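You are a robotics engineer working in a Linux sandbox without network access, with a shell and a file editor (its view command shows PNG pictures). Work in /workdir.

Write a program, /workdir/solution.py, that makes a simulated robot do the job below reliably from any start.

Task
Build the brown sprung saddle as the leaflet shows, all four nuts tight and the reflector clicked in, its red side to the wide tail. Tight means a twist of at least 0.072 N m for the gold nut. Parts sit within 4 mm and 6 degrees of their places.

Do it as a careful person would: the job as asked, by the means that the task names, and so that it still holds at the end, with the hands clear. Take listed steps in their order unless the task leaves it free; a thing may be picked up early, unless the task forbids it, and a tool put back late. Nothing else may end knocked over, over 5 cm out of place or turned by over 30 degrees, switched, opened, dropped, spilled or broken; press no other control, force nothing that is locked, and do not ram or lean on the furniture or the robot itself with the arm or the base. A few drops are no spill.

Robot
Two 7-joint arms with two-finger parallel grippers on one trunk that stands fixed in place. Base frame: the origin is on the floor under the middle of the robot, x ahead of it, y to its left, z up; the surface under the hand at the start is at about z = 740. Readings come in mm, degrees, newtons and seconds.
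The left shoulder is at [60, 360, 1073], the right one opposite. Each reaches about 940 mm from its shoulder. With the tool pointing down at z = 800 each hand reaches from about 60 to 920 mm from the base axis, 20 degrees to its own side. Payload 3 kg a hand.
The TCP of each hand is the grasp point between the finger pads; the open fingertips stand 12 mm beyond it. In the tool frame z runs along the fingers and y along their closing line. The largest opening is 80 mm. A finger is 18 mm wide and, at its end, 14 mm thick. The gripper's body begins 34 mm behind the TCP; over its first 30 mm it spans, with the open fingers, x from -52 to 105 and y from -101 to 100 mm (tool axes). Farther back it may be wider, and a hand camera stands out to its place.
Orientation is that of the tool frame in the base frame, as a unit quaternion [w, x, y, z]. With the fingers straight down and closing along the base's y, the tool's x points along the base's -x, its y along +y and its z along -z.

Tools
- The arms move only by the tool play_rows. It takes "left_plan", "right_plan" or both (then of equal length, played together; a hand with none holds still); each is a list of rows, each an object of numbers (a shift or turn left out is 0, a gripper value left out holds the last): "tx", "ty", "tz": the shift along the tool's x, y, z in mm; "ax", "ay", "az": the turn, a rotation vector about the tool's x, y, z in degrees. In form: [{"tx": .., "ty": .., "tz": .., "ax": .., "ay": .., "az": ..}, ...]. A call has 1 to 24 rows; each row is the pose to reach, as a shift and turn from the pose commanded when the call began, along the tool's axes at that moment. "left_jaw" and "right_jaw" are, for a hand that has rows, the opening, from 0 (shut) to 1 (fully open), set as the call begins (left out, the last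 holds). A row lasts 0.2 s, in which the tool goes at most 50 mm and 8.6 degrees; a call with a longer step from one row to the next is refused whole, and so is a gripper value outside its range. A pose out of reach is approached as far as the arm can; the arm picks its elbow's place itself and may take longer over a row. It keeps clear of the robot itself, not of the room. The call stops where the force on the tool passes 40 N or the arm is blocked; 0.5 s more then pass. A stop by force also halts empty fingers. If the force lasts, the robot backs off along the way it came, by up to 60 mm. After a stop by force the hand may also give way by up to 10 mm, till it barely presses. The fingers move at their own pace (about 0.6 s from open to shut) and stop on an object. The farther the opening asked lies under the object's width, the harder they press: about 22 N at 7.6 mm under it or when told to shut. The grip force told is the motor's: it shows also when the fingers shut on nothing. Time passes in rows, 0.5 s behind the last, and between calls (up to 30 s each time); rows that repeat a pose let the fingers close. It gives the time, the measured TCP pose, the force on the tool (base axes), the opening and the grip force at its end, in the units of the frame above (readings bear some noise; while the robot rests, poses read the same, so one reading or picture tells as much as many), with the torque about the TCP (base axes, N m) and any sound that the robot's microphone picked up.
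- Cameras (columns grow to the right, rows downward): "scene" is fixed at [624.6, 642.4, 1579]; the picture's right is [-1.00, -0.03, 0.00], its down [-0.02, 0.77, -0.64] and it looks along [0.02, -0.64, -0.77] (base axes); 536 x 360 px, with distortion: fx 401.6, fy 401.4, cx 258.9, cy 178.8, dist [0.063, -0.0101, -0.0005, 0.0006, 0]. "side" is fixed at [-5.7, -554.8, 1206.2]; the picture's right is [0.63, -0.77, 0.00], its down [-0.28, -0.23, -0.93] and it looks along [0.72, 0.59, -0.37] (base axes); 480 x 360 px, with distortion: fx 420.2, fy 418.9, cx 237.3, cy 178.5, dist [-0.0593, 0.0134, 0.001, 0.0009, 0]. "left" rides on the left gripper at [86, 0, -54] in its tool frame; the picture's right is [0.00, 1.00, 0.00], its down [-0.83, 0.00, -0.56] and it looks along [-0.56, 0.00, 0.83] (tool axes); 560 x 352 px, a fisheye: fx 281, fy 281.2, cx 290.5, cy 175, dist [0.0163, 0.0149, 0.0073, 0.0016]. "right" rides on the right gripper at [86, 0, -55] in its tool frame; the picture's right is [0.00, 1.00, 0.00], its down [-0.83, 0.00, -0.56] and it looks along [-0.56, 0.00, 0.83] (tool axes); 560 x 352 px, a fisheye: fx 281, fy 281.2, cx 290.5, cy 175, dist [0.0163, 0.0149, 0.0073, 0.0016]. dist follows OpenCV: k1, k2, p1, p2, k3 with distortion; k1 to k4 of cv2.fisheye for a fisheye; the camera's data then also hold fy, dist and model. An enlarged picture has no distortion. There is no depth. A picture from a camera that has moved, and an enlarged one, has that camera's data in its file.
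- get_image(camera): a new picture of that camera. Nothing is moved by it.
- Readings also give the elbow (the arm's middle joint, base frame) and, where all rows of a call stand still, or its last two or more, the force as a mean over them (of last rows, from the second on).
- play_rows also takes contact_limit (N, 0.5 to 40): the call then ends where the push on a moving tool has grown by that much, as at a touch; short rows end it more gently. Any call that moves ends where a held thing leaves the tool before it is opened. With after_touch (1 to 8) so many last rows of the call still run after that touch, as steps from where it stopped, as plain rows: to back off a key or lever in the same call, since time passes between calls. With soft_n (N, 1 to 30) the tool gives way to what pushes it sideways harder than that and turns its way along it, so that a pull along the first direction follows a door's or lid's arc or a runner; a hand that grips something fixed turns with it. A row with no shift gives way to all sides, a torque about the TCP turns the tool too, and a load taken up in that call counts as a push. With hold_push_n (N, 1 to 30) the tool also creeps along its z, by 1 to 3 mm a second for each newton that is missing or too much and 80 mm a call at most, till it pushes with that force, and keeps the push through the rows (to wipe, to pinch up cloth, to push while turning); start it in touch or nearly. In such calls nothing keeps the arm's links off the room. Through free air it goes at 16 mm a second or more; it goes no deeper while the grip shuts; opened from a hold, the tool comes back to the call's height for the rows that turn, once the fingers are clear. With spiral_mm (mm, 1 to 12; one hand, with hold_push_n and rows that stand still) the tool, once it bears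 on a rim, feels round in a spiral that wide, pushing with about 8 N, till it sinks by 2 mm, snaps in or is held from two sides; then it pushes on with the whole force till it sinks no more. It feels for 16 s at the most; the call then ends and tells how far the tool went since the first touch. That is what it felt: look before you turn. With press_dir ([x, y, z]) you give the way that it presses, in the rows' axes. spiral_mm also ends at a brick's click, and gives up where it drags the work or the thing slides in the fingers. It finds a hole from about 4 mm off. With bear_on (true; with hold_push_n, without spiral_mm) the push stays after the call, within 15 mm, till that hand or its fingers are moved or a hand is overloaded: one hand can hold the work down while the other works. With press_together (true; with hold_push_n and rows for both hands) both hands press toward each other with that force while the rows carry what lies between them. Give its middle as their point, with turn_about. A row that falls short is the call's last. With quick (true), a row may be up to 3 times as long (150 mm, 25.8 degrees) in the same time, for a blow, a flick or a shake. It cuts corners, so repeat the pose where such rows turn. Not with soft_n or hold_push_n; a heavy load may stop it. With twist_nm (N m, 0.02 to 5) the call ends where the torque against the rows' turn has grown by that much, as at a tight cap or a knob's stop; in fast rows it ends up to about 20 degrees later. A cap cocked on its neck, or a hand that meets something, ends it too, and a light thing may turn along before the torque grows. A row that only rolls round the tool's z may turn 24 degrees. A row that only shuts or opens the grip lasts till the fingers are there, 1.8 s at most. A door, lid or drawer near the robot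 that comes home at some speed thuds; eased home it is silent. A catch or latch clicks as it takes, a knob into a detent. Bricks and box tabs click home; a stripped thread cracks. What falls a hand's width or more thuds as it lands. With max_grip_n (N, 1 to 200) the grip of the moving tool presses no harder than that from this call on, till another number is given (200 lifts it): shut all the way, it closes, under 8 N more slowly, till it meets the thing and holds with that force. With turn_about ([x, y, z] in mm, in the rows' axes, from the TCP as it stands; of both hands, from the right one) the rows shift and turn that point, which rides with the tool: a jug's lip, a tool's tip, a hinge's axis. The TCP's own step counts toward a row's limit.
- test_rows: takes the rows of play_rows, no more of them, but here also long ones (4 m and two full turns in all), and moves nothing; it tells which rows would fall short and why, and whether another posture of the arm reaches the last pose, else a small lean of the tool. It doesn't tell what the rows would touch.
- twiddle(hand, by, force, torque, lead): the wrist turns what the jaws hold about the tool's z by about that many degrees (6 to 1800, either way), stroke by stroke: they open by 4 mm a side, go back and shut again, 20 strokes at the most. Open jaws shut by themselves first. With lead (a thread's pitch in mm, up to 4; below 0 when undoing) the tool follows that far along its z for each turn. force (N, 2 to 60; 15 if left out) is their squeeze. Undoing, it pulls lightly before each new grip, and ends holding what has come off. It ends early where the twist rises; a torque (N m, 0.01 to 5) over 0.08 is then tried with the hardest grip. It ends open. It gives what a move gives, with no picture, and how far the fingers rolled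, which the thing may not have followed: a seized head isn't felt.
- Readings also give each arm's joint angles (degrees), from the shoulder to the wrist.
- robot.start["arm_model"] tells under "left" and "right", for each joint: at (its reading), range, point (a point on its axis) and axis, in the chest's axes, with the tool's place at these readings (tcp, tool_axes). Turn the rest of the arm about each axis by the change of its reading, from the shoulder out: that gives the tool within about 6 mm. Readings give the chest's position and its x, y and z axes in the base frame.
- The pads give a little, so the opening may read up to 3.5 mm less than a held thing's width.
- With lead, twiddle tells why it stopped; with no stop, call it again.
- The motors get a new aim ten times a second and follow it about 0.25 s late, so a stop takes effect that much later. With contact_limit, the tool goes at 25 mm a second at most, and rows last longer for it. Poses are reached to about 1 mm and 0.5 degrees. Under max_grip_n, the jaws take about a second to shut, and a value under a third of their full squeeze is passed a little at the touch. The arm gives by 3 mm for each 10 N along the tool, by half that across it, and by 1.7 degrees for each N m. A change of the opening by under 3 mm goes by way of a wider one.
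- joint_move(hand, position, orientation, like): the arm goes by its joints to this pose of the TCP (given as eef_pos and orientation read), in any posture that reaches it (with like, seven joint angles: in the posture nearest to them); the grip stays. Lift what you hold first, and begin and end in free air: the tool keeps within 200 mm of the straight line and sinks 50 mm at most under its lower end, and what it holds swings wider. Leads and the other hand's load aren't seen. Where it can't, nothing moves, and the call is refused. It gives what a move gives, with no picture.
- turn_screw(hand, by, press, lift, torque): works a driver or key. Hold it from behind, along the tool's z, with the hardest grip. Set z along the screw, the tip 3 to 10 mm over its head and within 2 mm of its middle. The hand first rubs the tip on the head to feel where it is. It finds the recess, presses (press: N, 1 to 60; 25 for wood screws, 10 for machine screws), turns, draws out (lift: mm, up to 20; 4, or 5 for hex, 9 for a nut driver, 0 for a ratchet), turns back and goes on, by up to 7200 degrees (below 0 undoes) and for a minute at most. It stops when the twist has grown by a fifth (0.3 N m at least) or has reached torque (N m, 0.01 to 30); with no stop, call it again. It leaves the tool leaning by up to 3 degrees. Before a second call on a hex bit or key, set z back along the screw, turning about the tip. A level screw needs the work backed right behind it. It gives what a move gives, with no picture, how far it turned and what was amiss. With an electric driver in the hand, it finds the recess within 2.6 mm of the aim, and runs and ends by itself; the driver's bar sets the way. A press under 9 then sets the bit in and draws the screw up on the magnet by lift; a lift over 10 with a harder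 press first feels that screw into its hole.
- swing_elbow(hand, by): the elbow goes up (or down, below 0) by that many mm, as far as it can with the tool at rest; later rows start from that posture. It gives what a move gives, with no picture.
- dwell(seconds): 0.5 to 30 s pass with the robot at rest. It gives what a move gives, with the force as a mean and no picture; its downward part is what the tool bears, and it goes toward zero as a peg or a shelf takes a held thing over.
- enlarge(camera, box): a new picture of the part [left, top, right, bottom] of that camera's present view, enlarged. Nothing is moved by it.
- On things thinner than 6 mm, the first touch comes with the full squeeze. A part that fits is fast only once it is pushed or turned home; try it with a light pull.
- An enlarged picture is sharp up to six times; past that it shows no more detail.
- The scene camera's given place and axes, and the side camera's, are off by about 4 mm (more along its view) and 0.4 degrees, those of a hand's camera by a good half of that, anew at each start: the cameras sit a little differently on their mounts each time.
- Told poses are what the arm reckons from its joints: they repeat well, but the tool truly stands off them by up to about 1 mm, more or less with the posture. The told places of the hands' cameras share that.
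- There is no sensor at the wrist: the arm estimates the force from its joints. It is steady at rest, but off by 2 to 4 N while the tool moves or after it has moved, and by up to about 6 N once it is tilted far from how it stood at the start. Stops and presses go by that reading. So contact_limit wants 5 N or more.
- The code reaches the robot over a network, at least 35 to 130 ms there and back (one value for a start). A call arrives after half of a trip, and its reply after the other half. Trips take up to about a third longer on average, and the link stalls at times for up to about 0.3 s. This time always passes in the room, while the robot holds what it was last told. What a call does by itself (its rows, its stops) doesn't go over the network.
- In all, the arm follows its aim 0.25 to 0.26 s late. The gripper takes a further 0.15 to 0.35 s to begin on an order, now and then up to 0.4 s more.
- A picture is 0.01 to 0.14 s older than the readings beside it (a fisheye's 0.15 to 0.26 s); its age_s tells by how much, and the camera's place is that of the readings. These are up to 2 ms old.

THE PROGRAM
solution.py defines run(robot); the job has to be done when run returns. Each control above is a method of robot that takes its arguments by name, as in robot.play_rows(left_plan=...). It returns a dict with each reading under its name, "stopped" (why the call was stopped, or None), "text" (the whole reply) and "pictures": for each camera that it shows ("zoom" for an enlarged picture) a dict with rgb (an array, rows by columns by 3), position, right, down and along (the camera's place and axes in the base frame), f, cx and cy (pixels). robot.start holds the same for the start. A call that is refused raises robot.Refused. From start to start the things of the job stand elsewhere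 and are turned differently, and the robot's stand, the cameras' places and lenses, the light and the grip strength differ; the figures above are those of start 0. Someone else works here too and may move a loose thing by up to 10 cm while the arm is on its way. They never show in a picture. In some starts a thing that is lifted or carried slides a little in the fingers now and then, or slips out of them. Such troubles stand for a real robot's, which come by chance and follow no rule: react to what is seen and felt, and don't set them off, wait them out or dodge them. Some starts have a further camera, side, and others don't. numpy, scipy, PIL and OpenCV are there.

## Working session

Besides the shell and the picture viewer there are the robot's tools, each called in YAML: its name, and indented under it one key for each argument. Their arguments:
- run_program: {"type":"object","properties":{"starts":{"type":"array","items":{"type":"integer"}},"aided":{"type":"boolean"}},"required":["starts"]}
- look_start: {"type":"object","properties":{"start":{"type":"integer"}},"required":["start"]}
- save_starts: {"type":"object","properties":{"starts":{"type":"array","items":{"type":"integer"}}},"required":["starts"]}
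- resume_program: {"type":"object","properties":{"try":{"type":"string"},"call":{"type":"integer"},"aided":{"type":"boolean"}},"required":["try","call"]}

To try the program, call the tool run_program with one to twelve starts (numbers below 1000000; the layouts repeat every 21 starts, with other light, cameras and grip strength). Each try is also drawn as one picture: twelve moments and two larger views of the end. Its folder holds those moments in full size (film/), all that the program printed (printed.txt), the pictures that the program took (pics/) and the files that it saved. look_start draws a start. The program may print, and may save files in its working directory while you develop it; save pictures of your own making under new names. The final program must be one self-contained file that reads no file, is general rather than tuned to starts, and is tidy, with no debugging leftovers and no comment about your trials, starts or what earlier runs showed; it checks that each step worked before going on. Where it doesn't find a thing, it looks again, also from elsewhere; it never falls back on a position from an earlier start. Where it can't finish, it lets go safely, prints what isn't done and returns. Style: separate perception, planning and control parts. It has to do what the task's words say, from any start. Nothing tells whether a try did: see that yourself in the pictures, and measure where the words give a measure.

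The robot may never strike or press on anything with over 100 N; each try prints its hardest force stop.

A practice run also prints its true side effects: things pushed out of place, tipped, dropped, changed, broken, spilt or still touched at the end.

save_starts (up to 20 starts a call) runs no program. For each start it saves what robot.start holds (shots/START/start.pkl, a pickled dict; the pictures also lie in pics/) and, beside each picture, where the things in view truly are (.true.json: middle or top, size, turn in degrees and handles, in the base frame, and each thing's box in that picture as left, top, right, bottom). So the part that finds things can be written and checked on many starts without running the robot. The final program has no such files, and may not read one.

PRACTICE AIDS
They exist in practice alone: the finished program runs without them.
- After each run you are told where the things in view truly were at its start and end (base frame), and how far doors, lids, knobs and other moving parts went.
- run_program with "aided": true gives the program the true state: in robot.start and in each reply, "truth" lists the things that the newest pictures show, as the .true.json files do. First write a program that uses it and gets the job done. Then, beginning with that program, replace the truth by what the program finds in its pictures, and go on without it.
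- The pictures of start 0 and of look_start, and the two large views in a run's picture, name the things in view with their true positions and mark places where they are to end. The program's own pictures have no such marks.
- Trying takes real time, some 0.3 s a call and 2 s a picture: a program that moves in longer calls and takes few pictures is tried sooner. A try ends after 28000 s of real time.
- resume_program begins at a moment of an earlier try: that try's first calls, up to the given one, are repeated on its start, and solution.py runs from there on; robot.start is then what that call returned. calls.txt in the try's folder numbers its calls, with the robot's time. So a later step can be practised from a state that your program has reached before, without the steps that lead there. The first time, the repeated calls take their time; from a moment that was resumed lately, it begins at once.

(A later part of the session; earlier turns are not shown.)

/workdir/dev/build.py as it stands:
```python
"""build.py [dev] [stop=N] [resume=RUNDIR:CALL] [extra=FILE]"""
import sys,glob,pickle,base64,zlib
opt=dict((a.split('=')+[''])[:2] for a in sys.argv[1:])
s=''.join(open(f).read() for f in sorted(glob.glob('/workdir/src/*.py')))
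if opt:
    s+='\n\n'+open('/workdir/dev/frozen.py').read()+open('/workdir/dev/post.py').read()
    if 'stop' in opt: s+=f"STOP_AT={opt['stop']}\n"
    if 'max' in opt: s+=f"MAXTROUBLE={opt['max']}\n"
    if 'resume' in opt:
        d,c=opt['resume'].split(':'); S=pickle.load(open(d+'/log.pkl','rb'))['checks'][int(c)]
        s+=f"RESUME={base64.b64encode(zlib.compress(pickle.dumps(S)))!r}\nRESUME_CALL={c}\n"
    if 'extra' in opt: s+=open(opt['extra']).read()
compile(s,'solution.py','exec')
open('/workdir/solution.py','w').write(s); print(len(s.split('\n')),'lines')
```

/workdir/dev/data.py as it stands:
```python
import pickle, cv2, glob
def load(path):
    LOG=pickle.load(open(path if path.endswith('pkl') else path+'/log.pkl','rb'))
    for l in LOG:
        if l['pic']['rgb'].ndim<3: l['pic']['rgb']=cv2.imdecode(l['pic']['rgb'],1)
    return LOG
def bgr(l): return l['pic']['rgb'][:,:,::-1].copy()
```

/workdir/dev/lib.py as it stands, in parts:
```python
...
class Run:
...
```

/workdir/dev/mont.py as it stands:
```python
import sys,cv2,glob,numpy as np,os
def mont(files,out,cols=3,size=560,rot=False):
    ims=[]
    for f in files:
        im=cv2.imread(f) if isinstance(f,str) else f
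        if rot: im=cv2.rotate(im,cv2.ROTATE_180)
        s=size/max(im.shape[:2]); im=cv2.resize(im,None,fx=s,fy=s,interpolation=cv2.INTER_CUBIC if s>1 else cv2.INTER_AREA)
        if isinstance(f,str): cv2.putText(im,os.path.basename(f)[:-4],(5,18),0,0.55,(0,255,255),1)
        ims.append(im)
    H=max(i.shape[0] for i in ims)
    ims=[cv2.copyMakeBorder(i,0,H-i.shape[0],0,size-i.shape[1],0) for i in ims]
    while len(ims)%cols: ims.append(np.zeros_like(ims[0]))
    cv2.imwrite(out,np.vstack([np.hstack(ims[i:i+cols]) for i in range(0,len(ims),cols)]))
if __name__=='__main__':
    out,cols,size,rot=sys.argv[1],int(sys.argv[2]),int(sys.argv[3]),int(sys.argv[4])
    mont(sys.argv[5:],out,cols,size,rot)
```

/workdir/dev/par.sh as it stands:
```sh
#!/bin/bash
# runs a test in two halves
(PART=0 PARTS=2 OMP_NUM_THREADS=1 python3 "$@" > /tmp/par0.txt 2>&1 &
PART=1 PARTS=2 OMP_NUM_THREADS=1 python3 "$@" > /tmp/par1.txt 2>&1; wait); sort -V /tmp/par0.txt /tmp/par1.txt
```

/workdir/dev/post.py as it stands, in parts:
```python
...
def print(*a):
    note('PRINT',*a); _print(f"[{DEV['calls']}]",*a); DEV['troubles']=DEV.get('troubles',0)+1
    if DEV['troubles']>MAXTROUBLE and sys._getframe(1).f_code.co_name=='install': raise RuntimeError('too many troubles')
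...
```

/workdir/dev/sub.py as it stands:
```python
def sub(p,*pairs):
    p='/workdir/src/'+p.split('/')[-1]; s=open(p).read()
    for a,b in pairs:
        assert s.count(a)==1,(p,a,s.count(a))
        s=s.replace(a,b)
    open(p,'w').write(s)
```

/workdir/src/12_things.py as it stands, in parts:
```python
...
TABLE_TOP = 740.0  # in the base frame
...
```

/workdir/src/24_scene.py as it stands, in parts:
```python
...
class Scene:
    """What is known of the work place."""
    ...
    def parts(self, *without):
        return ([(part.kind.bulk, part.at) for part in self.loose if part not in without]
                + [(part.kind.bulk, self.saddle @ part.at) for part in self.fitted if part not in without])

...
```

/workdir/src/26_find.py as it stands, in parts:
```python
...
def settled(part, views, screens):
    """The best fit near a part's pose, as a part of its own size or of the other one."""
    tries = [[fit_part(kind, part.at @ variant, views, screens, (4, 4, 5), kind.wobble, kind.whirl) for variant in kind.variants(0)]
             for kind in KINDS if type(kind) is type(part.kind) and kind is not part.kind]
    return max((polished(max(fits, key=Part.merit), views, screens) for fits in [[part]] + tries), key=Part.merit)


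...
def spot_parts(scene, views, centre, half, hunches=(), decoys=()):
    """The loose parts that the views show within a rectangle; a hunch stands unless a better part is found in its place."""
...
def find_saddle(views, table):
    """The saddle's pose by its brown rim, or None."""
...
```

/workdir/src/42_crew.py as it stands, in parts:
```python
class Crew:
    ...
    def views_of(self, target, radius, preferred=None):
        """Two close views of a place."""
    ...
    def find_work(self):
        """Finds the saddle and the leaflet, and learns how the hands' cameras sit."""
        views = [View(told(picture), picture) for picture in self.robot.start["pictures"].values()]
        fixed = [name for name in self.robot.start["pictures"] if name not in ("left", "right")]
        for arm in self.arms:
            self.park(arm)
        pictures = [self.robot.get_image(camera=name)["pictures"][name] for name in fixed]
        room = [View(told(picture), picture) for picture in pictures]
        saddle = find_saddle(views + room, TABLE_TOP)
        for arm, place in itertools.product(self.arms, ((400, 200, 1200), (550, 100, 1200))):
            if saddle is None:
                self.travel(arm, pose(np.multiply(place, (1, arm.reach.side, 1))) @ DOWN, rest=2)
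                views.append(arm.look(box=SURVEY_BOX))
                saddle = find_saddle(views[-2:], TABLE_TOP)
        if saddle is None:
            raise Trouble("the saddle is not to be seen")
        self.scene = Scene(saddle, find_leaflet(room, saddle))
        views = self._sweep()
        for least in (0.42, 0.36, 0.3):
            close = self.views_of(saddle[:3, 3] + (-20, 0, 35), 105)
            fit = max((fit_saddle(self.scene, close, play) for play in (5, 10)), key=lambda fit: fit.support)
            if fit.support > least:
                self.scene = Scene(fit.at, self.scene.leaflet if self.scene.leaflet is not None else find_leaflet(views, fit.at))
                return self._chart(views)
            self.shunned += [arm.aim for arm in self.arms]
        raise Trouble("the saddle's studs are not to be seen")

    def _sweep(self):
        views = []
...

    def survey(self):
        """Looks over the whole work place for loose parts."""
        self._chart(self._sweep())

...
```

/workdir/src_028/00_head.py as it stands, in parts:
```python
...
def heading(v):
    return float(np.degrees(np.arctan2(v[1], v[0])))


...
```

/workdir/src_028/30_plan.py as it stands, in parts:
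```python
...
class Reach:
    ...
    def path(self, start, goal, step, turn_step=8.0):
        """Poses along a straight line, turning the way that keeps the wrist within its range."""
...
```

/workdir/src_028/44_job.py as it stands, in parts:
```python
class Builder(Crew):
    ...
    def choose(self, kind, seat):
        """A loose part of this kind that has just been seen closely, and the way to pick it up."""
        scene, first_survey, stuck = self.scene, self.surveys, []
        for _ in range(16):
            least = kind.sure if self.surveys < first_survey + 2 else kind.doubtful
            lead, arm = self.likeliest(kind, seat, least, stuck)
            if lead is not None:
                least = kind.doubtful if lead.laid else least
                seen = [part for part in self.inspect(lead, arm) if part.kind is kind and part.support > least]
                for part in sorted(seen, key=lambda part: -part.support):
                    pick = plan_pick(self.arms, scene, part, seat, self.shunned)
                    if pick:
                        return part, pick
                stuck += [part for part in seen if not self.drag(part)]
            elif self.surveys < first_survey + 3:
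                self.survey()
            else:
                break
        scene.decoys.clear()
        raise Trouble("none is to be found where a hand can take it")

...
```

```bash
cd /workdir; cat > /tmp/e.py <<'EOF'
import sys; sys.path.insert(0,'dev')
from sub import sub
sub('42_crew.py',
('''            close = self.views_of(saddle[:3, 3] + (-20, 0, 35), 105)
''','''            close = self.views_of(self.scene.saddle[:3, 3] + (-20, 0, 35), 105)
'''),
('''            self.shunned += [arm.aim for arm in self.arms]
        raise''','''            self.shunned += [arm.aim for arm in self.arms]
            saddle = find_saddle(views + close, TABLE_TOP)
            self.scene = self.scene if saddle is None else Scene(saddle, self.scene.leaflet)
        raise'''),
('''    def survey(self):
        """Looks over the whole work place for loose parts."""
''','''    def survey(self, kind):
        """Looks over the whole work place for a kind that is lacking; it may have been taken for one that looks alike."""
        for part in self.scene.loose:
            part.close &= part.kind is kind or part.kind.look != kind.look
'''))
sub('44_job.py',
('''        for _ in range(16):
            least = kind.sure if self.surveys < first_survey + 2 else kind.doubtful
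''','''        for looks in range(18):
            least = np.interp(looks + 5 * (self.surveys - first_survey), (1, 12), (kind.sure, kind.doubtful))
'''),
("self.survey()","self.survey(kind)"))
EOF
python3 /tmp/e.py; cat > dev/rimtest2.py <<'EOF'
import sys,time; sys.path.insert(0,'dev')
from lib import *
part=int(os.environ.get('PART',0)); parts=int(os.environ.get('PARTS',1))
for n,d in enumerate(sorted(glob.glob('runs/02[38]_*'))):
    if n%parts!=part or not os.path.exists(d+'/log.pkl'): continue
    R=Run(d[5:])
    ks=[k for k,l in enumerate(R.log[:16]) if l['f']=='fit_saddle']; kc=[k for k,l in enumerate(R.log[:16]) if l['f']=='spot_parts']
    close=R[ks[0]]['args'][1]; true=R[ks[0]]['out'].at; sup=R[ks[0]]['out'].support
    sweep=R[kc[0]]['args'][1] if kc else []
    out=[]
    for V in (R[0]['args'][0],sweep+close,close):
        t0=time.time(); s=find_saddle(V,740.)
        out.append('None' if s is None else f"{(s-true)[:2,3].round()} {heading(s[:3,0])-heading(true[:3,0]):.0f} ({time.time()-t0:.0f}s)")
    print(d[5:],f'{sup:.2f}',len(sweep),' | '.join(out),flush=True)
EOF
timeout 570 dev/par.sh dev/rimtest2.py
```

```text
023_start4 0.60 6 [2. 4.] -3 (8s) | [-1.  1.] -0 (9s) | [-1.  0.] -0 (3s)
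023_start12 0.59 6 [2. 0.] -5 (5s) | [1. 3.] -2 (6s) | [-1. -0.] 0 (2s)
023_start13 0.54 6 [2. 0.] -1 (5s) | [-1. -1.] 1 (6s) | [-1.  0.] 0 (2s)
023_start14 0.49 6 [1. 2.] -2 (5s) | [-0.  1.] -1 (6s) | [0. 0.] -0 (2s)
023_start16 0.55 6 [-0. -2.] 3 (5s) | [-1. -0.] 0 (7s) | [-2. -0.] 0 (2s)
023_start17 0.52 6 [ 4. -9.] -1 (5s) | [-3.  1.] -0 (7s) | [-2. -0.] -0 (2s)
023_start18 0.64 6 [-5. -6.] -5 (5s) | [-0.  1.] -2 (7s) | [-0.  0.] -0 (3s)
023_start21 0.48 6 [-0. -0.] -1 (5s) | [2. 4.] -1 (7s) | [-2. -0.] -0 (3s)
023_start24 0.56 6 [-1. -7.] 7 (5s) | [2. 4.] -2 (7s) | [1. 0.] -0 (4s)
023_start26 0.61 6 [-2. -1.] 0 (8s) | [-1.  2.] -2 (11s) | [-1. -0.] -0 (3s)
023_start31 0.60 6 [-2. -1.] 1 (7s) | [-0.  1.] -1 (9s) | [-2. -0.] -0 (3s)
023_start40 0.57 6 [ 6. -3.] 3 (6s) | [ 2. -3.] 4 (10s) | [-2. -0.] -0 (4s)
028_start20 0.51 6 [2. 9.] -1 (10s) | [0. 3.] -3 (10s) | [-2.  0.] -1 (3s)
028_start42 0.15 0 [10. 38.] 36 (8s) | [11. 30.] 32 (3s) | [11. 30.] 32 (3s)
028_start43 0.54 6 [-6.  3.] -3 (7s) | [1. 0.] -1 (11s) | [2. 0.] -0 (4s)
028_start44 0.56 6 [-2. -0.] -3 (7s) | [1. 2.] -2 (7s) | [-1.  0.] -0 (3s)
028_start45 0.60 6 [-2. -3.] 4 (7s) | [1. 4.] -2 (11s) | [-1. -0.] -0 (3s)
028_start49 0.63 6 [ -3. -11.] 1 (8s) | [1. 1.] -1 (7s) | [2. 0.] -0 (4s)
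028_start50 0.54 6 [-5. -5.] 4 (8s) | [-0.  2.] -2 (9s) | [-2. -0.] -0 (3s)
028_start51 0.58 6 [-4.  5.] -1 (7s) | [0. 1.] -1 (10s) | [ 1. -0.] -0 (4s)
028_start52 0.57 6 [-1.  3.] 0 (6s) | [-1.  1.] -1 (10s) | [-0. -0.] -0 (2s)
028_start53 0.53 6 [-3.  2.] 3 (7s) | [-1. -1.] 1 (8s) | [ 1. -1.] 0 (3s)
028_start57 0.49 6 [-2. -2.] 2 (5s) | [-0.  2.] -2 (7s) | [-1. -0.] -0 (2s)
028_start59 0.56 6 [ 2. -8.] 2 (7s) | [-1.  3.] -3 (8s) | [-1. -0.] 0 (3s)
```

```bash
cd /workdir; for f in runs/01[5-9]_*/dev.txt runs/02*/dev.txt; do grep -q "slipped" $f && { echo "== $f"; awk '/slipped out/{print; n=1; next} n&&/polished/{print "      ",$0; n=0}' $f | cut -c1-190; }; done 2>/dev/null
```

```text
== runs/016_start3/dev.txt
[177 359s] PRINT large cap: it has slipped out of the fingers
       [202 415s] #101 polished/inspect 2s large cap [573.1 236.8 758.1] tilt 0 sup 0.72 err [1.1 0.8 0.1] truetilt 0 moved [-0. -0.  0.]
== runs/016_start7/dev.txt
[410 747s] PRINT nut: it has slipped out of the fingers
       [414 753s] #153 polished/inspect 1s nut [ 750.8 -343.5  768.1] tilt 0 sup 0.70 err [0.8 1.5 0.1] truetilt 0 dyaw 1 moved [0. 0. 0.]
== runs/021_start17/dev.txt
[243 487s] PRINT slim spring: it has slipped out of the fingers
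       [247 493s] #99 polished/inspect 2s large cap [648.3 136.  756.9] tilt 3 sup 0.62 err [ 2.3 -1.  -1.1] truetilt 2 moved [0. 0. 0.]
== runs/021_start7/dev.txt
[115 237s] PRINT large cap: it has slipped out of the fingers
       [119 243s] #57 polished/inspect 2s large cap [672.   75.  757.9] tilt 1 sup 0.70 err [-0.   0.  -0.1] truetilt 0 moved [-0.   0.   0.1]
== runs/022_start1/dev.txt
[115 248s] PRINT large cap: it has slipped out of the fingers
       [119 255s] #56 polished/inspect 2s large cap [599.9  85.3 762.8] tilt 1 sup 0.65 err [-0.1  0.3 -1.2] truetilt 0 moved [0. 0. 0.]
== runs/023_start12/dev.txt
[87 206s] PRINT wide spring: it has slipped out of the fingers
       [92 213s] #35 polished/inspect 1s large cap [516.2 222.9 758.2] tilt 1 sup 0.67 err [0.2 0.9 0.2] truetilt 0 moved [0. 0. 0.]
== runs/023_start17/dev.txt
[263 597s] PRINT nut: it has slipped out of the fingers
       [267 602s] #127 polished/inspect 1s nut [ 752.6 -345.5  767.4] tilt 1 sup 0.61 err [ 0.6 -0.5 -0.6] truetilt 0 dyaw 0 moved [0. 0. 0.]
[274 615s] PRINT nut: it has slipped out of the fingers
       [278 620s] #139 polished/inspect 1s nut [ 732.2 -247.3  756.1] tilt 4 sup 0.65 err [ 0.2 -1.3  0.1] truetilt 0 dyaw 0 moved [0. 0. 0.]
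== runs/023_start24/dev.txt
[338 651s] PRINT nut: it has slipped out of the fingers
       [342 656s] #130 polished/inspect 1s nut [ 751.4 -238.9  768. ] tilt 1 sup 0.72 err [-0.6  1.1 -0. ] truetilt 0 dyaw 0 moved [0. 0. 0.]
[852 1545s] PRINT reflector: it has slipped out of the fingers
       [856 1558s] #235 polished/inspect 1s reflector [ 681.2 -295.2  759.8] tilt 5 sup 0.48 err [  2.2 -10.2  -6.2] truetilt 66 dyaw 3 moved [-0.1  0.2 -1.1]
== runs/028_start45/dev.txt
[562 1100s] PRINT nut: it has slipped out of the fingers
       [566 1106s] #166 polished/inspect 1s nut [ 713.9 -211.2  756.8] tilt 3 sup 0.63 moved [0. 0. 0.]
[752 1436s] PRINT reflector: it has slipped out of the fingers
       [756 1461s] #202 polished/inspect 2s reflector [ 736.6 -314.2  765.2] tilt 65 sup 0.53 moved [ 0. -0. -0.]
== runs/028_start57/dev.txt
[55 142s] PRINT wide spring: it has slipped out of the fingers
       [59 147s] #26 polished/inspect 4s slim spring [612.2 337.6 779.2] tilt 3 sup 0.59 moved [0. 0. 0.]
```

```bash
cd /workdir; cat > dev/twintest.py <<'EOF'
import sys,time; sys.path.insert(0,'dev')
import lib
from lib import *
part=int(os.environ.get('PART',0)); parts=int(os.environ.get('PARTS',1)); N=0
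for n,d in enumerate(sorted(glob.glob('runs/028_*'))+sorted(glob.glob('runs/023_*'))[3:5]):
    if n%parts!=part or not os.path.exists(d+'/log.pkl'): continue
    R=Run(d[5:])
    for k,l in enumerate(R.log):
        if l['f']!='polished': continue
        if 'spring' not in str(l['out']) and 'cap' not in str(l['out']): continue
        e=R[k]; old=e['out']
        if not isinstance(old.kind,(Spring,Cap)): continue
        if isinstance(old.kind,Spring) and old.support>.62: continue
        t0=time.time(); new=settled(*e['args']); dt=time.time()-t0; N+=1
        if new.kind is not old.kind or abs(new.support-old.support)>.02: print(d[5:],k,old.kind.name,f"{old.support:.2f} {old.at[:3,3].round()} -> {new.kind.name} {new.support:.2f} {new.at[:3,3].round()}",f'{dt:.1f}s',flush=True)
print(N)
EOF
time timeout 570 dev/par.sh dev/twintest.py; cat > /tmp/t3.py <<'EOF'
import sys,time; sys.path.insert(0,'dev')
from lib import *
R=Run('028_start57'); e=R[25]
for p in spot_parts(*e['args']): print(p.kind.name,p.at[:3,3],p.support)
EOF
python3 /tmp/t3.py
```

```text
023_start17 26 wide spring 0.50 [634. 194. 774.] -> wide spring 0.53 [636. 194. 775.] 11.0s
023_start17 52 slim spring 0.46 [ 888. -393.  755.] -> slim spring 0.55 [ 894. -393.  756.] 11.7s
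028_start57 26 slim spring 0.59 [612. 338. 779.] -> wide spring 0.62 [616. 338. 775.] 10.6s
028_start57 27 slim spring 0.61 [624. 340. 765.] -> wide spring 0.61 [616. 338. 775.] 10.8s
028_start59 39 slim spring 0.49 [ 891. -391.  756.] -> slim spring 0.56 [ 894. -391.  756.] 11.0s
38
43
large cap [639.47 211.88 757.84] 0.6675705650671212
large cap [517.4  335.75 752.35] 0.2990695761236454
rail frame [767.86 242.72 754.08] 0.31560839192695356
wide spring [615.08 337.75 771.66] 0.5970701143551023
reflector [703.41 285.84 790.46] 0.34944391613275316
real	4m10.094s
user	7m51.857s
sys	0m0.663s
```

```bash
cd /workdir; python3 dev/build.py dev max=14
```

```text
2242 lines
```

run_program:
  starts: [46,47,48,54,55,56,58,60,61,62,63,78]

```text
start 46: the program ran to its end; ended at 1811 s after 827 calls; force stops 0; side effects: none; picture: runs/029_start46/film.png
truly, at the start (base frame, mm): wide coil spring middle [541.0, 59.0, 775.0], turned 101.0 degrees; large spring cap middle [569.0, 142.0, 758.0], turned -89.0 degrees; wide coil spring middle [574.0, 256.0, 775.0], turned -138.0 degrees; large spring cap middle [649.0, 121.0, 758.0], turned -73.0 degrees; slim coil spring middle [783.0, -407.0, 775.0], turned 178.0 degrees; small spring cap middle [505.0, -46.0, 746.0], turned 104.0 degrees; slim coil spring middle [632.0, -444.0, 775.0], turned 105.0 degrees; small spring cap middle [547.0, -325.0, 758.0], turned 141.0 degrees; rail frame middle [765.0, 145.0, 770.0], turned -90.0 degrees; gold nut middle [700.0, -290.0, 768.0], turned -90.0 degrees; gold nut middle [700.0, -345.0, 768.0], turned -73.0 degrees; gold nut middle [752.0, -290.0, 768.0], turned -56.0 degrees; gold nut middle [752.0, -345.0, 768.0], turned -39.0 degrees; tail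 reflector middle [867.0, -399.0, 760.0], turned -9.0 degrees; brown saddle middle [690.0, -100.0, 825.0], turned -90.0 degrees; saddle work board middle [690.0, -100.0, 777.0], turned -90.0 degrees
truly, at the end (base frame, mm): wide coil spring middle [632.0, -43.0, 853.0], turned 103.0 degrees; large spring cap middle [632.0, -43.0, 877.0], turned -90.0 degrees; wide coil spring middle [628.0, -152.0, 853.0], turned -145.0 degrees; large spring cap middle [628.0, -152.0, 877.0], turned -75.0 degrees; slim coil spring middle [749.0, -70.0, 853.0], turned 171.0 degrees; small spring cap middle [747.0, -134.0, 877.0], turned 101.0 degrees; slim coil spring middle [747.0, -135.0, 853.0], turned 75.0 degrees; small spring cap middle [749.0, -69.0, 877.0], turned 139.0 degrees; rail frame middle [688.0, -100.0, 892.0], turned -92.0 degrees; gold nut middle [633.0, -43.0, 893.0], turned -66.0 degrees; gold nut middle [747.0, -135.0, 893.0], turned 12.0 degrees; gold nut middle [750.0, -69.0, 893.0], turned -140.0 degrees; gold nut middle [629.0, -153.0, 893.0], turned -26.0 degrees; tail reflector middle [583.0, -96.0, 850.0], turned -92.0 degrees
[827] The saddle is built.
calls 827 time 1811.0

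start 47: the program ran to its end; ended at 1552 s after 743 calls; force stops 0; side effects: none; picture: runs/029_start47/film.png
truly, at the start (base frame, mm): wide coil spring middle [522.0, 407.0, 775.0], turned 151.0 degrees; large spring cap middle [410.0, 386.0, 758.0], turned -55.0 degrees; wide coil spring middle [480.0, 209.0, 775.0], turned -21.0 degrees; large spring cap middle [500.0, 310.0, 764.0], turned -90.0 degrees; slim coil spring middle [493.0, -292.0, 775.0], turned 36.0 degrees; small spring cap middle [358.0, 95.0, 746.0], turned -160.0 degrees; slim coil spring middle [490.0, -100.0, 775.0], turned 163.0 degrees; small spring cap middle [618.0, -254.0, 758.0], turned 105.0 degrees; rail frame middle [615.0, 295.0, 770.0], turned -90.0 degrees; gold nut middle [550.0, -140.0, 768.0], turned -90.0 degrees; gold nut middle [550.0, -195.0, 768.0], turned -73.0 degrees; gold nut middle [602.0, -140.0, 768.0], turned -56.0 degrees; gold nut middle [602.0, -195.0, 768.0], turned -39.0 degrees; tail reflector middle [410.0, -130.0, 772.0], turned 15.0 degrees; brown saddle middle [540.0, 50.0, 825.0], turned -90.0 degrees; saddle work board middle [540.0, 50.0, 777.0], turned -90.0 degrees
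truly, at the end (base frame, mm): wide coil spring middle [480.0, 102.0, 853.0], turned 154.0 degrees; large spring cap middle [478.0, -7.0, 877.0], turned -56.0 degrees; wide coil spring middle [477.0, -7.0, 853.0], turned -22.0 degrees; large spring cap middle [480.0, 103.0, 877.0], turned -90.0 degrees; slim coil spring middle [597.0, 78.0, 853.0], turned 34.0 degrees; small spring cap middle [596.0, 13.0, 877.0], turned -172.0 degrees; slim coil spring middle [596.0, 13.0, 853.0], turned 159.0 degrees; small spring cap middle [597.0, 79.0, 877.0], turned 103.0 degrees; rail frame middle [536.0, 47.0, 892.0], turned -91.0 degrees; gold nut middle [480.0, 103.0, 893.0], turned -67.0 degrees; gold nut middle [597.0, 13.0, 893.0], turned -100.0 degrees; gold nut middle [598.0, 79.0, 893.0], turned -112.0 degrees; gold nut middle [478.0, -7.0, 893.0], turned -29.0 degrees; tail reflector middle [431.0, 49.0, 850.0], turned -91.0 degrees
[743] The saddle is built.
calls 743 time 1551.7

start 48: the program ran to its end; ended at 1583 s after 759 calls; force stops 0; side effects: none; picture: runs/029_start48/film.png
truly, at the start (base frame, mm): wide coil spring middle [548.0, 205.0, 775.0], turned -62.0 degrees; large spring cap middle [550.0, 135.0, 764.0], turned -90.0 degrees; wide coil spring middle [473.0, 296.0, 775.0], turned 8.0 degrees; large spring cap middle [413.0, 197.0, 749.0], turned 145.0 degrees; slim coil spring middle [407.0, -239.0, 763.0], turned 104.0 degrees; small spring cap middle [406.0, -130.0, 746.0], turned 33.0 degrees; slim coil spring middle [434.0, -378.0, 775.0], turned 9.0 degrees; small spring cap middle [561.0, -387.0, 758.0], turned 69.0 degrees; rail frame middle [665.0, 195.0, 770.0], turned -90.0 degrees; gold nut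 middle [600.0, -240.0, 768.0], turned -90.0 degrees; gold nut middle [600.0, -295.0, 768.0], turned -73.0 degrees; gold nut middle [652.0, -240.0, 768.0], turned -56.0 degrees; gold nut middle [652.0, -295.0, 768.0], turned -39.0 degrees; tail reflector middle [469.0, -197.0, 772.0], turned 4.0 degrees; brown saddle middle [590.0, -50.0, 825.0], turned -90.0 degrees; saddle work board middle [590.0, -50.0, 777.0], turned -90.0 degrees
truly, at the end (base frame, mm): wide coil spring middle [533.0, 3.0, 853.0], turned -59.0 degrees; large spring cap middle [533.0, -106.0, 877.0], turned -90.0 degrees; wide coil spring middle [532.0, -105.0, 853.0], turned 4.0 degrees; large spring cap middle [533.0, 3.0, 877.0], turned 144.0 degrees; slim coil spring middle [650.0, -84.0, 853.0], turned 117.0 degrees; small spring cap middle [651.0, -19.0, 877.0], turned 32.0 degrees; slim coil spring middle [651.0, -18.0, 853.0], turned 6.0 degrees; small spring cap middle [650.0, -84.0, 877.0], turned 71.0 degrees; rail frame middle [590.0, -52.0, 892.0], turned -90.0 degrees; gold nut middle [533.0, 4.0, 893.0], turned -74.0 degrees; gold nut middle [651.0, -85.0, 893.0], turned -122.0 degrees; gold nut middle [651.0, -19.0, 893.0], turned -114.0 degrees; gold nut middle [533.0, -106.0, 893.0], turned -40.0 degrees; tail reflector middle [485.0, -51.0, 850.0], turned -90.0 degrees
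[759] The saddle is built.
calls 759 time 1583.4

start 54: the program ran to its end; ended at 1511 s after 759 calls; force stops 0; side effects: none; picture: runs/029_start54/film.png
truly, at the start (base frame, mm): wide coil spring middle [409.0, 300.0, 769.0], turned 1.0 degrees; large spring cap middle [414.0, 159.0, 749.0], turned -9.0 degrees; wide coil spring middle [572.0, 354.0, 775.0], turned -151.0 degrees; large spring cap middle [516.0, 222.0, 758.0], turned 19.0 degrees; slim coil spring middle [413.0, -52.0, 763.0], turned 70.0 degrees; small spring cap middle [407.0, -282.0, 746.0], turned 34.0 degrees; slim coil spring middle [474.0, -286.0, 775.0], turned -134.0 degrees; small spring cap middle [552.0, -195.0, 761.0], turned -171.0 degrees; rail frame middle [665.0, 245.0, 770.0], turned -90.0 degrees; gold nut middle [600.0, -190.0, 768.0], turned -90.0 degrees; gold nut middle [600.0, -245.0, 768.0], turned -73.0 degrees; gold nut middle [652.0, -190.0, 768.0], turned -56.0 degrees; gold nut middle [652.0, -245.0, 768.0], turned -39.0 degrees; tail reflector middle [737.0, -280.0, 772.0], turned -104.0 degrees; brown saddle middle [590.0, 0.0, 825.0], turned -90.0 degrees; saddle work board middle [590.0, 0.0, 777.0], turned -90.0 degrees
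truly, at the end (base frame, mm): wide coil spring middle [531.0, -54.0, 853.0], turned -3.0 degrees; large spring cap middle [531.0, -54.0, 877.0], turned -9.0 degrees; wide coil spring middle [533.0, 55.0, 853.0], turned -154.0 degrees; large spring cap middle [534.0, 55.0, 877.0], turned 16.0 degrees; slim coil spring middle [649.0, -35.0, 853.0], turned 104.0 degrees; small spring cap middle [650.0, -35.0, 877.0], turned 34.0 degrees; slim coil spring middle [650.0, 30.0, 853.0], turned -136.0 degrees; small spring cap middle [651.0, 30.0, 877.0], turned -150.0 degrees; rail frame middle [590.0, -1.0, 892.0], turned -92.0 degrees; gold nut middle [650.0, -36.0, 893.0], turned -172.0 degrees; gold nut middle [534.0, 55.0, 893.0], turned -16.0 degrees; gold nut middle [531.0, -55.0, 893.0], turned -78.0 degrees; gold nut middle [651.0, 30.0, 893.0], turned -33.0 degrees; tail reflector middle [484.0, 2.0, 850.0], turned -91.0 degrees
[759] The saddle is built.
calls 759 time 1511.3

start 55: the program ran to its end; ended at 1719 s after 839 calls; force stops 0; side effects: none; picture: runs/029_start55/film.png
truly, at the start (base frame, mm): wide coil spring middle [535.0, 212.0, 775.0], turned -146.0 degrees; large spring cap middle [600.0, 235.0, 764.0], turned -90.0 degrees; wide coil spring middle [499.0, 349.0, 775.0], turned -146.0 degrees; large spring cap middle [576.0, 296.0, 758.0], turned -170.0 degrees; slim coil spring middle [664.0, -283.0, 775.0], turned -136.0 degrees; small spring cap middle [452.0, -216.0, 746.0], turned 103.0 degrees; slim coil spring middle [460.0, 85.0, 763.0], turned 130.0 degrees; small spring cap middle [591.0, -288.0, 758.0], turned -74.0 degrees; rail frame middle [715.0, 295.0, 770.0], turned -90.0 degrees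; gold nut middle [650.0, -140.0, 768.0], turned -90.0 degrees; gold nut middle [650.0, -195.0, 768.0], turned -73.0 degrees; gold nut middle [702.0, -140.0, 768.0], turned -56.0 degrees; gold nut middle [702.0, -195.0, 768.0], turned -39.0 degrees; tail reflector middle [487.0, -111.0, 772.0], turned 63.0 degrees; brown saddle middle [640.0, 50.0, 825.0], turned -90.0 degrees; saddle work board middle [640.0, 50.0, 777.0], turned -90.0 degrees
truly, at the end (base frame, mm): wide coil spring middle [582.0, 109.0, 853.0], turned -134.0 degrees; large spring cap middle [577.0, -1.0, 877.0], turned -90.0 degrees; wide coil spring middle [577.0, -1.0, 853.0], turned -154.0 degrees; large spring cap middle [582.0, 109.0, 877.0], turned 158.0 degrees; slim coil spring middle [699.0, 80.0, 853.0], turned -143.0 degrees; small spring cap middle [696.0, 15.0, 877.0], turned 99.0 degrees; slim coil spring middle [696.0, 15.0, 853.0], turned 122.0 degrees; small spring cap middle [699.0, 80.0, 877.0], turned -77.0 degrees; rail frame middle [638.0, 50.0, 892.0], turned -93.0 degrees; gold nut middle [696.0, 14.0, 893.0], turned 14.0 degrees; gold nut middle [583.0, 108.0, 893.0], turned -39.0 degrees; gold nut middle [700.0, 80.0, 893.0], turned -38.0 degrees; gold nut middle [577.0, -2.0, 893.0], turned -96.0 degrees; tail reflector middle [532.0, 56.0, 850.0], turned -92.0 degrees
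[839] The saddle is built.
calls 839 time 1719.0

start 56: the program ran to its end; ended at 1647 s after 773 calls; force stops 0; side effects: none; picture: runs/029_start56/film.png
truly, at the start (base frame, mm): wide coil spring middle [564.0, 274.0, 775.0], turned 38.0 degrees; large spring cap middle [650.0, 235.0, 764.0], turned -90.0 degrees; wide coil spring middle [564.0, 345.0, 775.0], turned 6.0 degrees; large spring cap middle [651.0, 341.0, 758.0], turned 151.0 degrees; slim coil spring middle [655.0, -268.0, 775.0], turned 163.0 degrees; small spring cap middle [740.0, -268.0, 758.0], turned -136.0 degrees; slim coil spring middle [576.0, -130.0, 775.0], turned 68.0 degrees; small spring cap middle [522.0, -286.0, 753.0], turned -127.0 degrees; rail frame middle [765.0, 295.0, 770.0], turned -90.0 degrees; gold nut middle [700.0, -140.0, 768.0], turned -90.0 degrees; gold nut middle [700.0, -195.0, 768.0], turned -73.0 degrees; gold nut middle [752.0, -140.0, 768.0], turned -56.0 degrees; gold nut middle [752.0, -195.0, 768.0], turned -39.0 degrees; tail reflector middle [832.0, -241.0, 772.0], turned -42.0 degrees; brown saddle middle [690.0, 50.0, 825.0], turned -90.0 degrees; saddle work board middle [690.0, 50.0, 777.0], turned -90.0 degrees
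truly, at the end (base frame, mm): wide coil spring middle [634.0, 105.0, 853.0], turned 29.0 degrees; large spring cap middle [632.0, -4.0, 877.0], turned -89.0 degrees; wide coil spring middle [631.0, -5.0, 853.0], turned -9.0 degrees; large spring cap middle [634.0, 106.0, 877.0], turned 161.0 degrees; slim coil spring middle [750.0, 15.0, 853.0], turned 135.0 degrees; small spring cap middle [750.0, 16.0, 877.0], turned -144.0 degrees; slim coil spring middle [751.0, 81.0, 853.0], turned 63.0 degrees; small spring cap middle [752.0, 81.0, 877.0], turned -125.0 degrees; rail frame middle [690.0, 49.0, 892.0], turned -91.0 degrees; gold nut middle [632.0, -5.0, 893.0], turned -56.0 degrees; gold nut middle [751.0, 15.0, 893.0], turned -94.0 degrees; gold nut middle [752.0, 81.0, 893.0], turned -165.0 degrees; gold nut middle [634.0, 105.0, 893.0], turned 17.0 degrees; tail reflector middle [585.0, 51.0, 850.0], turned -90.0 degrees
[773] The saddle is built.
calls 773 time 1646.8

start 58: the program ran to its end; ended at 1932 s after 911 calls; force stops 0; side effects: none; picture: runs/029_start58/film.png
truly, at the start (base frame, mm): wide coil spring middle [469.0, 129.0, 775.0], turned 92.0 degrees; large spring cap middle [485.0, 57.0, 758.0], turned -99.0 degrees; wide coil spring middle [353.0, 166.0, 768.0], turned 174.0 degrees; large spring cap middle [429.0, 251.0, 758.0], turned -145.0 degrees; slim coil spring middle [643.0, -399.0, 775.0], turned 173.0 degrees; small spring cap middle [404.0, -325.0, 758.0], turned -35.0 degrees; slim coil spring middle [548.0, -420.0, 775.0], turned -31.0 degrees; small spring cap middle [425.0, -446.0, 758.0], turned 133.0 degrees; rail frame middle [615.0, 145.0, 770.0], turned -90.0 degrees; gold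 nut middle [550.0, -290.0, 768.0], turned -90.0 degrees; gold nut middle [550.0, -345.0, 768.0], turned -73.0 degrees; gold nut middle [602.0, -290.0, 768.0], turned -56.0 degrees; gold nut middle [602.0, -345.0, 768.0], turned -39.0 degrees; tail reflector middle [720.0, -340.0, 760.0], turned 120.0 degrees; brown saddle middle [540.0, -100.0, 825.0], turned -90.0 degrees; saddle work board middle [540.0, -100.0, 777.0], turned -90.0 degrees
truly, at the end (base frame, mm): wide coil spring middle [486.0, -41.0, 853.0], turned 93.0 degrees; large spring cap middle [479.0, -150.0, 877.0], turned -103.0 degrees; wide coil spring middle [480.0, -150.0, 853.0], turned 172.0 degrees; large spring cap middle [486.0, -42.0, 877.0], turned -141.0 degrees; slim coil spring middle [598.0, -136.0, 853.0], turned 178.0 degrees; small spring cap middle [603.0, -70.0, 877.0], turned -39.0 degrees; slim coil spring middle [602.0, -70.0, 853.0], turned -34.0 degrees; small spring cap middle [598.0, -136.0, 877.0], turned 130.0 degrees; rail frame middle [540.0, -99.0, 892.0], turned -94.0 degrees; gold nut middle [599.0, -136.0, 893.0], turned -73.0 degrees; gold nut middle [486.0, -41.0, 893.0], turned -36.0 degrees; gold nut middle [603.0, -71.0, 893.0], turned -106.0 degrees; gold nut middle [480.0, -151.0, 893.0], turned -15.0 degrees; tail reflector middle [435.0, -93.0, 850.0], turned -94.0 degrees
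[214] rail frame: it has slipped out of the fingers
[887] reflector: it has slipped out of the fingers
[911] The saddle is built.
calls 911 time 1931.8

start 60: the program ran to its end; ended at 1673 s after 798 calls; force stops 0; side effects: none; picture: runs/029_start60/film.png
truly, at the start (base frame, mm): wide coil spring middle [459.0, 234.0, 775.0], turned -107.0 degrees; large spring cap middle [550.0, 235.0, 764.0], turned -90.0 degrees; wide coil spring middle [485.0, 381.0, 775.0], turned -73.0 degrees; large spring cap middle [406.0, 377.0, 746.0], turned -60.0 degrees; slim coil spring middle [460.0, -104.0, 775.0], turned -156.0 degrees; small spring cap middle [701.0, -107.0, 758.0], turned -74.0 degrees; slim coil spring middle [478.0, -284.0, 775.0], turned -163.0 degrees; small spring cap middle [643.0, -285.0, 758.0], turned -161.0 degrees; rail frame middle [665.0, 295.0, 770.0], turned -90.0 degrees; gold nut middle [600.0, -140.0, 768.0], turned -90.0 degrees; gold nut middle [600.0, -195.0, 768.0], turned -73.0 degrees; gold nut middle [652.0, -140.0, 768.0], turned -56.0 degrees; gold nut middle [652.0, -195.0, 768.0], turned -39.0 degrees; tail reflector middle [414.0, -91.0, 760.0], turned -97.0 degrees; brown saddle middle [590.0, 50.0, 825.0], turned -90.0 degrees; saddle work board middle [590.0, 50.0, 777.0], turned -90.0 degrees
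truly, at the end (base frame, mm): wide coil spring middle [529.0, 105.0, 853.0], turned -104.0 degrees; large spring cap middle [530.0, 105.0, 877.0], turned -91.0 degrees; wide coil spring middle [526.0, -5.0, 853.0], turned -73.0 degrees; large spring cap middle [527.0, -5.0, 877.0], turned -61.0 degrees; slim coil spring middle [646.0, 80.0, 853.0], turned -156.0 degrees; small spring cap middle [647.0, 80.0, 877.0], turned -75.0 degrees; slim coil spring middle [645.0, 14.0, 853.0], turned -135.0 degrees; small spring cap middle [645.0, 15.0, 877.0], turned -168.0 degrees; rail frame middle [586.0, 49.0, 892.0], turned -91.0 degrees; gold nut middle [647.0, 80.0, 893.0], turned -149.0 degrees; gold nut middle [645.0, 14.0, 893.0], turned -9.0 degrees; gold nut middle [530.0, 106.0, 893.0], turned -34.0 degrees; gold nut middle [527.0, -4.0, 893.0], turned 19.0 degrees; tail reflector middle [480.0, 52.0, 850.0], turned -91.0 degrees
[798] The saddle is built.
calls 798 time 1673.4

start 61: the program ran to its end; ended at 1625 s after 770 calls; force stops 0; side effects: none; picture: runs/029_start61/film.png
truly, at the start (base frame, mm): wide coil spring middle [413.0, 298.0, 775.0], turned -56.0 degrees; large spring cap middle [500.0, 285.0, 764.0], turned -90.0 degrees; wide coil spring middle [496.0, 358.0, 775.0], turned 58.0 degrees; large spring cap middle [419.0, 438.0, 758.0], turned 60.0 degrees; slim coil spring middle [540.0, -233.0, 775.0], turned -5.0 degrees; small spring cap middle [449.0, -241.0, 758.0], turned 91.0 degrees; slim coil spring middle [727.0, -24.0, 763.0], turned 92.0 degrees; small spring cap middle [498.0, -51.0, 758.0], turned -127.0 degrees; rail frame middle [615.0, 345.0, 770.0], turned -90.0 degrees; gold nut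 middle [550.0, -90.0, 768.0], turned -90.0 degrees; gold nut middle [550.0, -145.0, 768.0], turned -73.0 degrees; gold nut middle [602.0, -90.0, 768.0], turned -56.0 degrees; gold nut middle [602.0, -145.0, 768.0], turned -39.0 degrees; tail reflector middle [685.0, -193.0, 772.0], turned 93.0 degrees; brown saddle middle [540.0, 100.0, 825.0], turned -90.0 degrees; saddle work board middle [540.0, 100.0, 777.0], turned -90.0 degrees
truly, at the end (base frame, mm): wide coil spring middle [480.0, 44.0, 853.0], turned -86.0 degrees; large spring cap middle [481.0, 152.0, 877.0], turned -95.0 degrees; wide coil spring middle [480.0, 152.0, 853.0], turned 55.0 degrees; large spring cap middle [480.0, 43.0, 877.0], turned 60.0 degrees; slim coil spring middle [598.0, 129.0, 853.0], turned -10.0 degrees; small spring cap middle [598.0, 129.0, 877.0], turned 92.0 degrees; slim coil spring middle [598.0, 64.0, 853.0], turned 74.0 degrees; small spring cap middle [597.0, 64.0, 877.0], turned -126.0 degrees; rail frame middle [538.0, 97.0, 892.0], turned -90.0 degrees; gold nut middle [481.0, 153.0, 893.0], turned -59.0 degrees; gold nut middle [599.0, 130.0, 893.0], turned -64.0 degrees; gold nut middle [598.0, 64.0, 893.0], turned -47.0 degrees; gold nut middle [480.0, 43.0, 893.0], turned -72.0 degrees; tail reflector middle [432.0, 98.0, 850.0], turned -91.0 degrees
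[50] wide spring: it is not to be seen where it was
[770] The saddle is built.
calls 770 time 1624.5

start 62: the program ran to its end; ended at 1676 s after 790 calls; force stops 0; side effects: none; picture: runs/029_start62/film.png
truly, at the start (base frame, mm): wide coil spring middle [609.0, 90.0, 775.0], turned -70.0 degrees; large spring cap middle [512.0, 100.0, 749.0], turned -3.0 degrees; wide coil spring middle [563.0, 197.0, 775.0], turned -171.0 degrees; large spring cap middle [650.0, 160.0, 764.0], turned -90.0 degrees; slim coil spring middle [509.0, -252.0, 763.0], turned 161.0 degrees; small spring cap middle [518.0, -342.0, 749.0], turned -137.0 degrees; slim coil spring middle [622.0, -424.0, 775.0], turned 82.0 degrees; small spring cap middle [782.0, -416.0, 758.0], turned 90.0 degrees; rail frame middle [765.0, 145.0, 770.0], turned -90.0 degrees; gold nut middle [700.0, -290.0, 768.0], turned -90.0 degrees; gold nut middle [700.0, -345.0, 768.0], turned -73.0 degrees; gold nut middle [752.0, -290.0, 768.0], turned -56.0 degrees; gold nut middle [752.0, -345.0, 768.0], turned -39.0 degrees; tail reflector middle [872.0, -364.0, 763.0], turned 1.0 degrees; brown saddle middle [690.0, -100.0, 825.0], turned -90.0 degrees; saddle work board middle [690.0, -100.0, 777.0], turned -90.0 degrees
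truly, at the end (base frame, mm): wide coil spring middle [628.0, -157.0, 853.0], turned -70.0 degrees; large spring cap middle [628.0, -156.0, 877.0], turned -3.0 degrees; wide coil spring middle [629.0, -48.0, 853.0], turned -174.0 degrees; large spring cap middle [629.0, -47.0, 877.0], turned -98.0 degrees; slim coil spring middle [745.0, -137.0, 853.0], turned 163.0 degrees; small spring cap middle [746.0, -136.0, 877.0], turned -143.0 degrees; slim coil spring middle [747.0, -71.0, 853.0], turned 82.0 degrees; small spring cap middle [746.0, -71.0, 877.0], turned 89.0 degrees; rail frame middle [686.0, -103.0, 892.0], turned -91.0 degrees; gold nut middle [630.0, -47.0, 893.0], turned -73.0 degrees; gold nut middle [746.0, -137.0, 893.0], turned -72.0 degrees; gold nut middle [747.0, -71.0, 893.0], turned -147.0 degrees; gold nut middle [628.0, -157.0, 893.0], turned -47.0 degrees; tail reflector middle [581.0, -101.0, 850.0], turned -91.0 degrees
[790] The saddle is built.
calls 790 time 1675.9

start 63: the program ran to its end; ended at 1842 s after 831 calls; force stops 0; side effects: none; picture: runs/029_start63/film.png
truly, at the start (base frame, mm): wide coil spring middle [593.0, 236.0, 775.0], turned -177.0 degrees; large spring cap middle [641.0, 168.0, 761.0], turned -73.0 degrees; wide coil spring middle [557.0, 320.0, 775.0], turned -168.0 degrees; large spring cap middle [625.0, 298.0, 758.0], turned 167.0 degrees; slim coil spring middle [633.0, -316.0, 775.0], turned 6.0 degrees; small spring cap middle [862.0, -226.0, 749.0], turned -54.0 degrees; slim coil spring middle [629.0, -222.0, 775.0], turned 28.0 degrees; small spring cap middle [551.0, -338.0, 758.0], turned 81.0 degrees; rail frame middle [765.0, 245.0, 770.0], turned -90.0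 degrees; gold nut middle [700.0, -190.0, 768.0], turned -90.0 degrees; gold nut middle [700.0, -245.0, 768.0], turned -73.0 degrees; gold nut middle [752.0, -190.0, 768.0], turned -56.0 degrees; gold nut middle [752.0, -245.0, 768.0], turned -39.0 degrees; tail reflector middle [808.0, -170.0, 772.0], turned -119.0 degrees; brown saddle middle [690.0, 0.0, 825.0], turned -90.0 degrees; saddle work board middle [690.0, 0.0, 777.0], turned -90.0 degrees
truly, at the end (base frame, mm): wide coil spring middle [633.0, 59.0, 853.0], turned 178.0 degrees; large spring cap middle [628.0, -50.0, 877.0], turned -60.0 degrees; wide coil spring middle [628.0, -49.0, 853.0], turned -169.0 degrees; large spring cap middle [633.0, 59.0, 877.0], turned 165.0 degrees; slim coil spring middle [747.0, -34.0, 853.0], turned -163.0 degrees; small spring cap middle [747.0, -34.0, 877.0], turned -16.0 degrees; slim coil spring middle [751.0, 32.0, 853.0], turned 25.0 degrees; small spring cap middle [751.0, 31.0, 877.0], turned 78.0 degrees; rail frame middle [689.0, 2.0, 892.0], turned -93.0 degrees; gold nut middle [747.0, -34.0, 893.0], turned -71.0 degrees; gold nut middle [634.0, 60.0, 893.0], turned -43.0 degrees; gold nut middle [628.0, -50.0, 893.0], turned -100.0 degrees; gold nut middle [751.0, 32.0, 893.0], turned -29.0 degrees; tail reflector middle [583.0, 7.0, 850.0], turned -93.0 degrees
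[76] slim spring: it has slipped out of the fingers
[104] slim spring: the right arm could not get to its place
[831] The saddle is built.
calls 831 time 1842.3

start 78: the program ran to its end; ended at 1782 s after 777 calls; force stops 0; side effects: none; picture: runs/029_start78/film.png
truly, at the start (base frame, mm): wide coil spring middle [544.0, 173.0, 775.0], turned 85.0 degrees; large spring cap middle [519.0, 337.0, 752.0], turned -120.0 degrees; wide coil spring middle [615.0, 328.0, 775.0], turned -43.0 degrees; large spring cap middle [639.0, 212.0, 758.0], turned -47.0 degrees; slim coil spring middle [867.0, -102.0, 763.0], turned 83.0 degrees; small spring cap middle [814.0, -190.0, 762.0], turned 178.0 degrees; slim coil spring middle [894.0, -281.0, 757.0], turned -83.0 degrees; small spring cap middle [566.0, -216.0, 758.0], turned 87.0 degrees; rail frame middle [765.0, 245.0, 770.0], turned -90.0 degrees; gold nut middle [700.0, -190.0, 768.0], turned -90.0 degrees; gold nut middle [700.0, -245.0, 768.0], turned -73.0 degrees; gold nut middle [752.0, -190.0, 768.0], turned -56.0 degrees; gold nut middle [752.0, -245.0, 768.0], turned -39.0 degrees; tail reflector middle [618.0, -333.0, 772.0], turned -111.0 degrees; brown saddle middle [690.0, 0.0, 825.0], turned -90.0 degrees; saddle work board middle [690.0, 0.0, 777.0], turned -90.0 degrees
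truly, at the end (base frame, mm): wide coil spring middle [630.0, 52.0, 853.0], turned 82.0 degrees; large spring cap middle [630.0, 53.0, 877.0], turned -135.0 degrees; wide coil spring middle [629.0, -57.0, 853.0], turned -42.0 degrees; large spring cap middle [630.0, -57.0, 877.0], turned -48.0 degrees; slim coil spring middle [748.0, 31.0, 853.0], turned 94.0 degrees; small spring cap middle [748.0, 30.0, 877.0], turned 178.0 degrees; slim coil spring middle [748.0, -35.0, 853.0], turned -175.0 degrees; small spring cap middle [748.0, -35.0, 877.0], turned 83.0 degrees; rail frame middle [687.0, -3.0, 892.0], turned -90.0 degrees; gold nut middle [749.0, 30.0, 893.0], turned -121.0 degrees; gold nut middle [749.0, -36.0, 893.0], turned -114.0 degrees; gold nut middle [630.0, -57.0, 893.0], turned -73.0 degrees; gold nut middle [631.0, 53.0, 893.0], turned 14.0 degrees; tail reflector middle [583.0, -2.0, 850.0], turned -90.0 degrees
[76] slim spring: it has slipped out of the fingers
[127] large cap: the fingers met something on their way down
[758] reflector: it has slipped out of the fingers
[777] The saddle is built.
calls 777 time 1782.0
```

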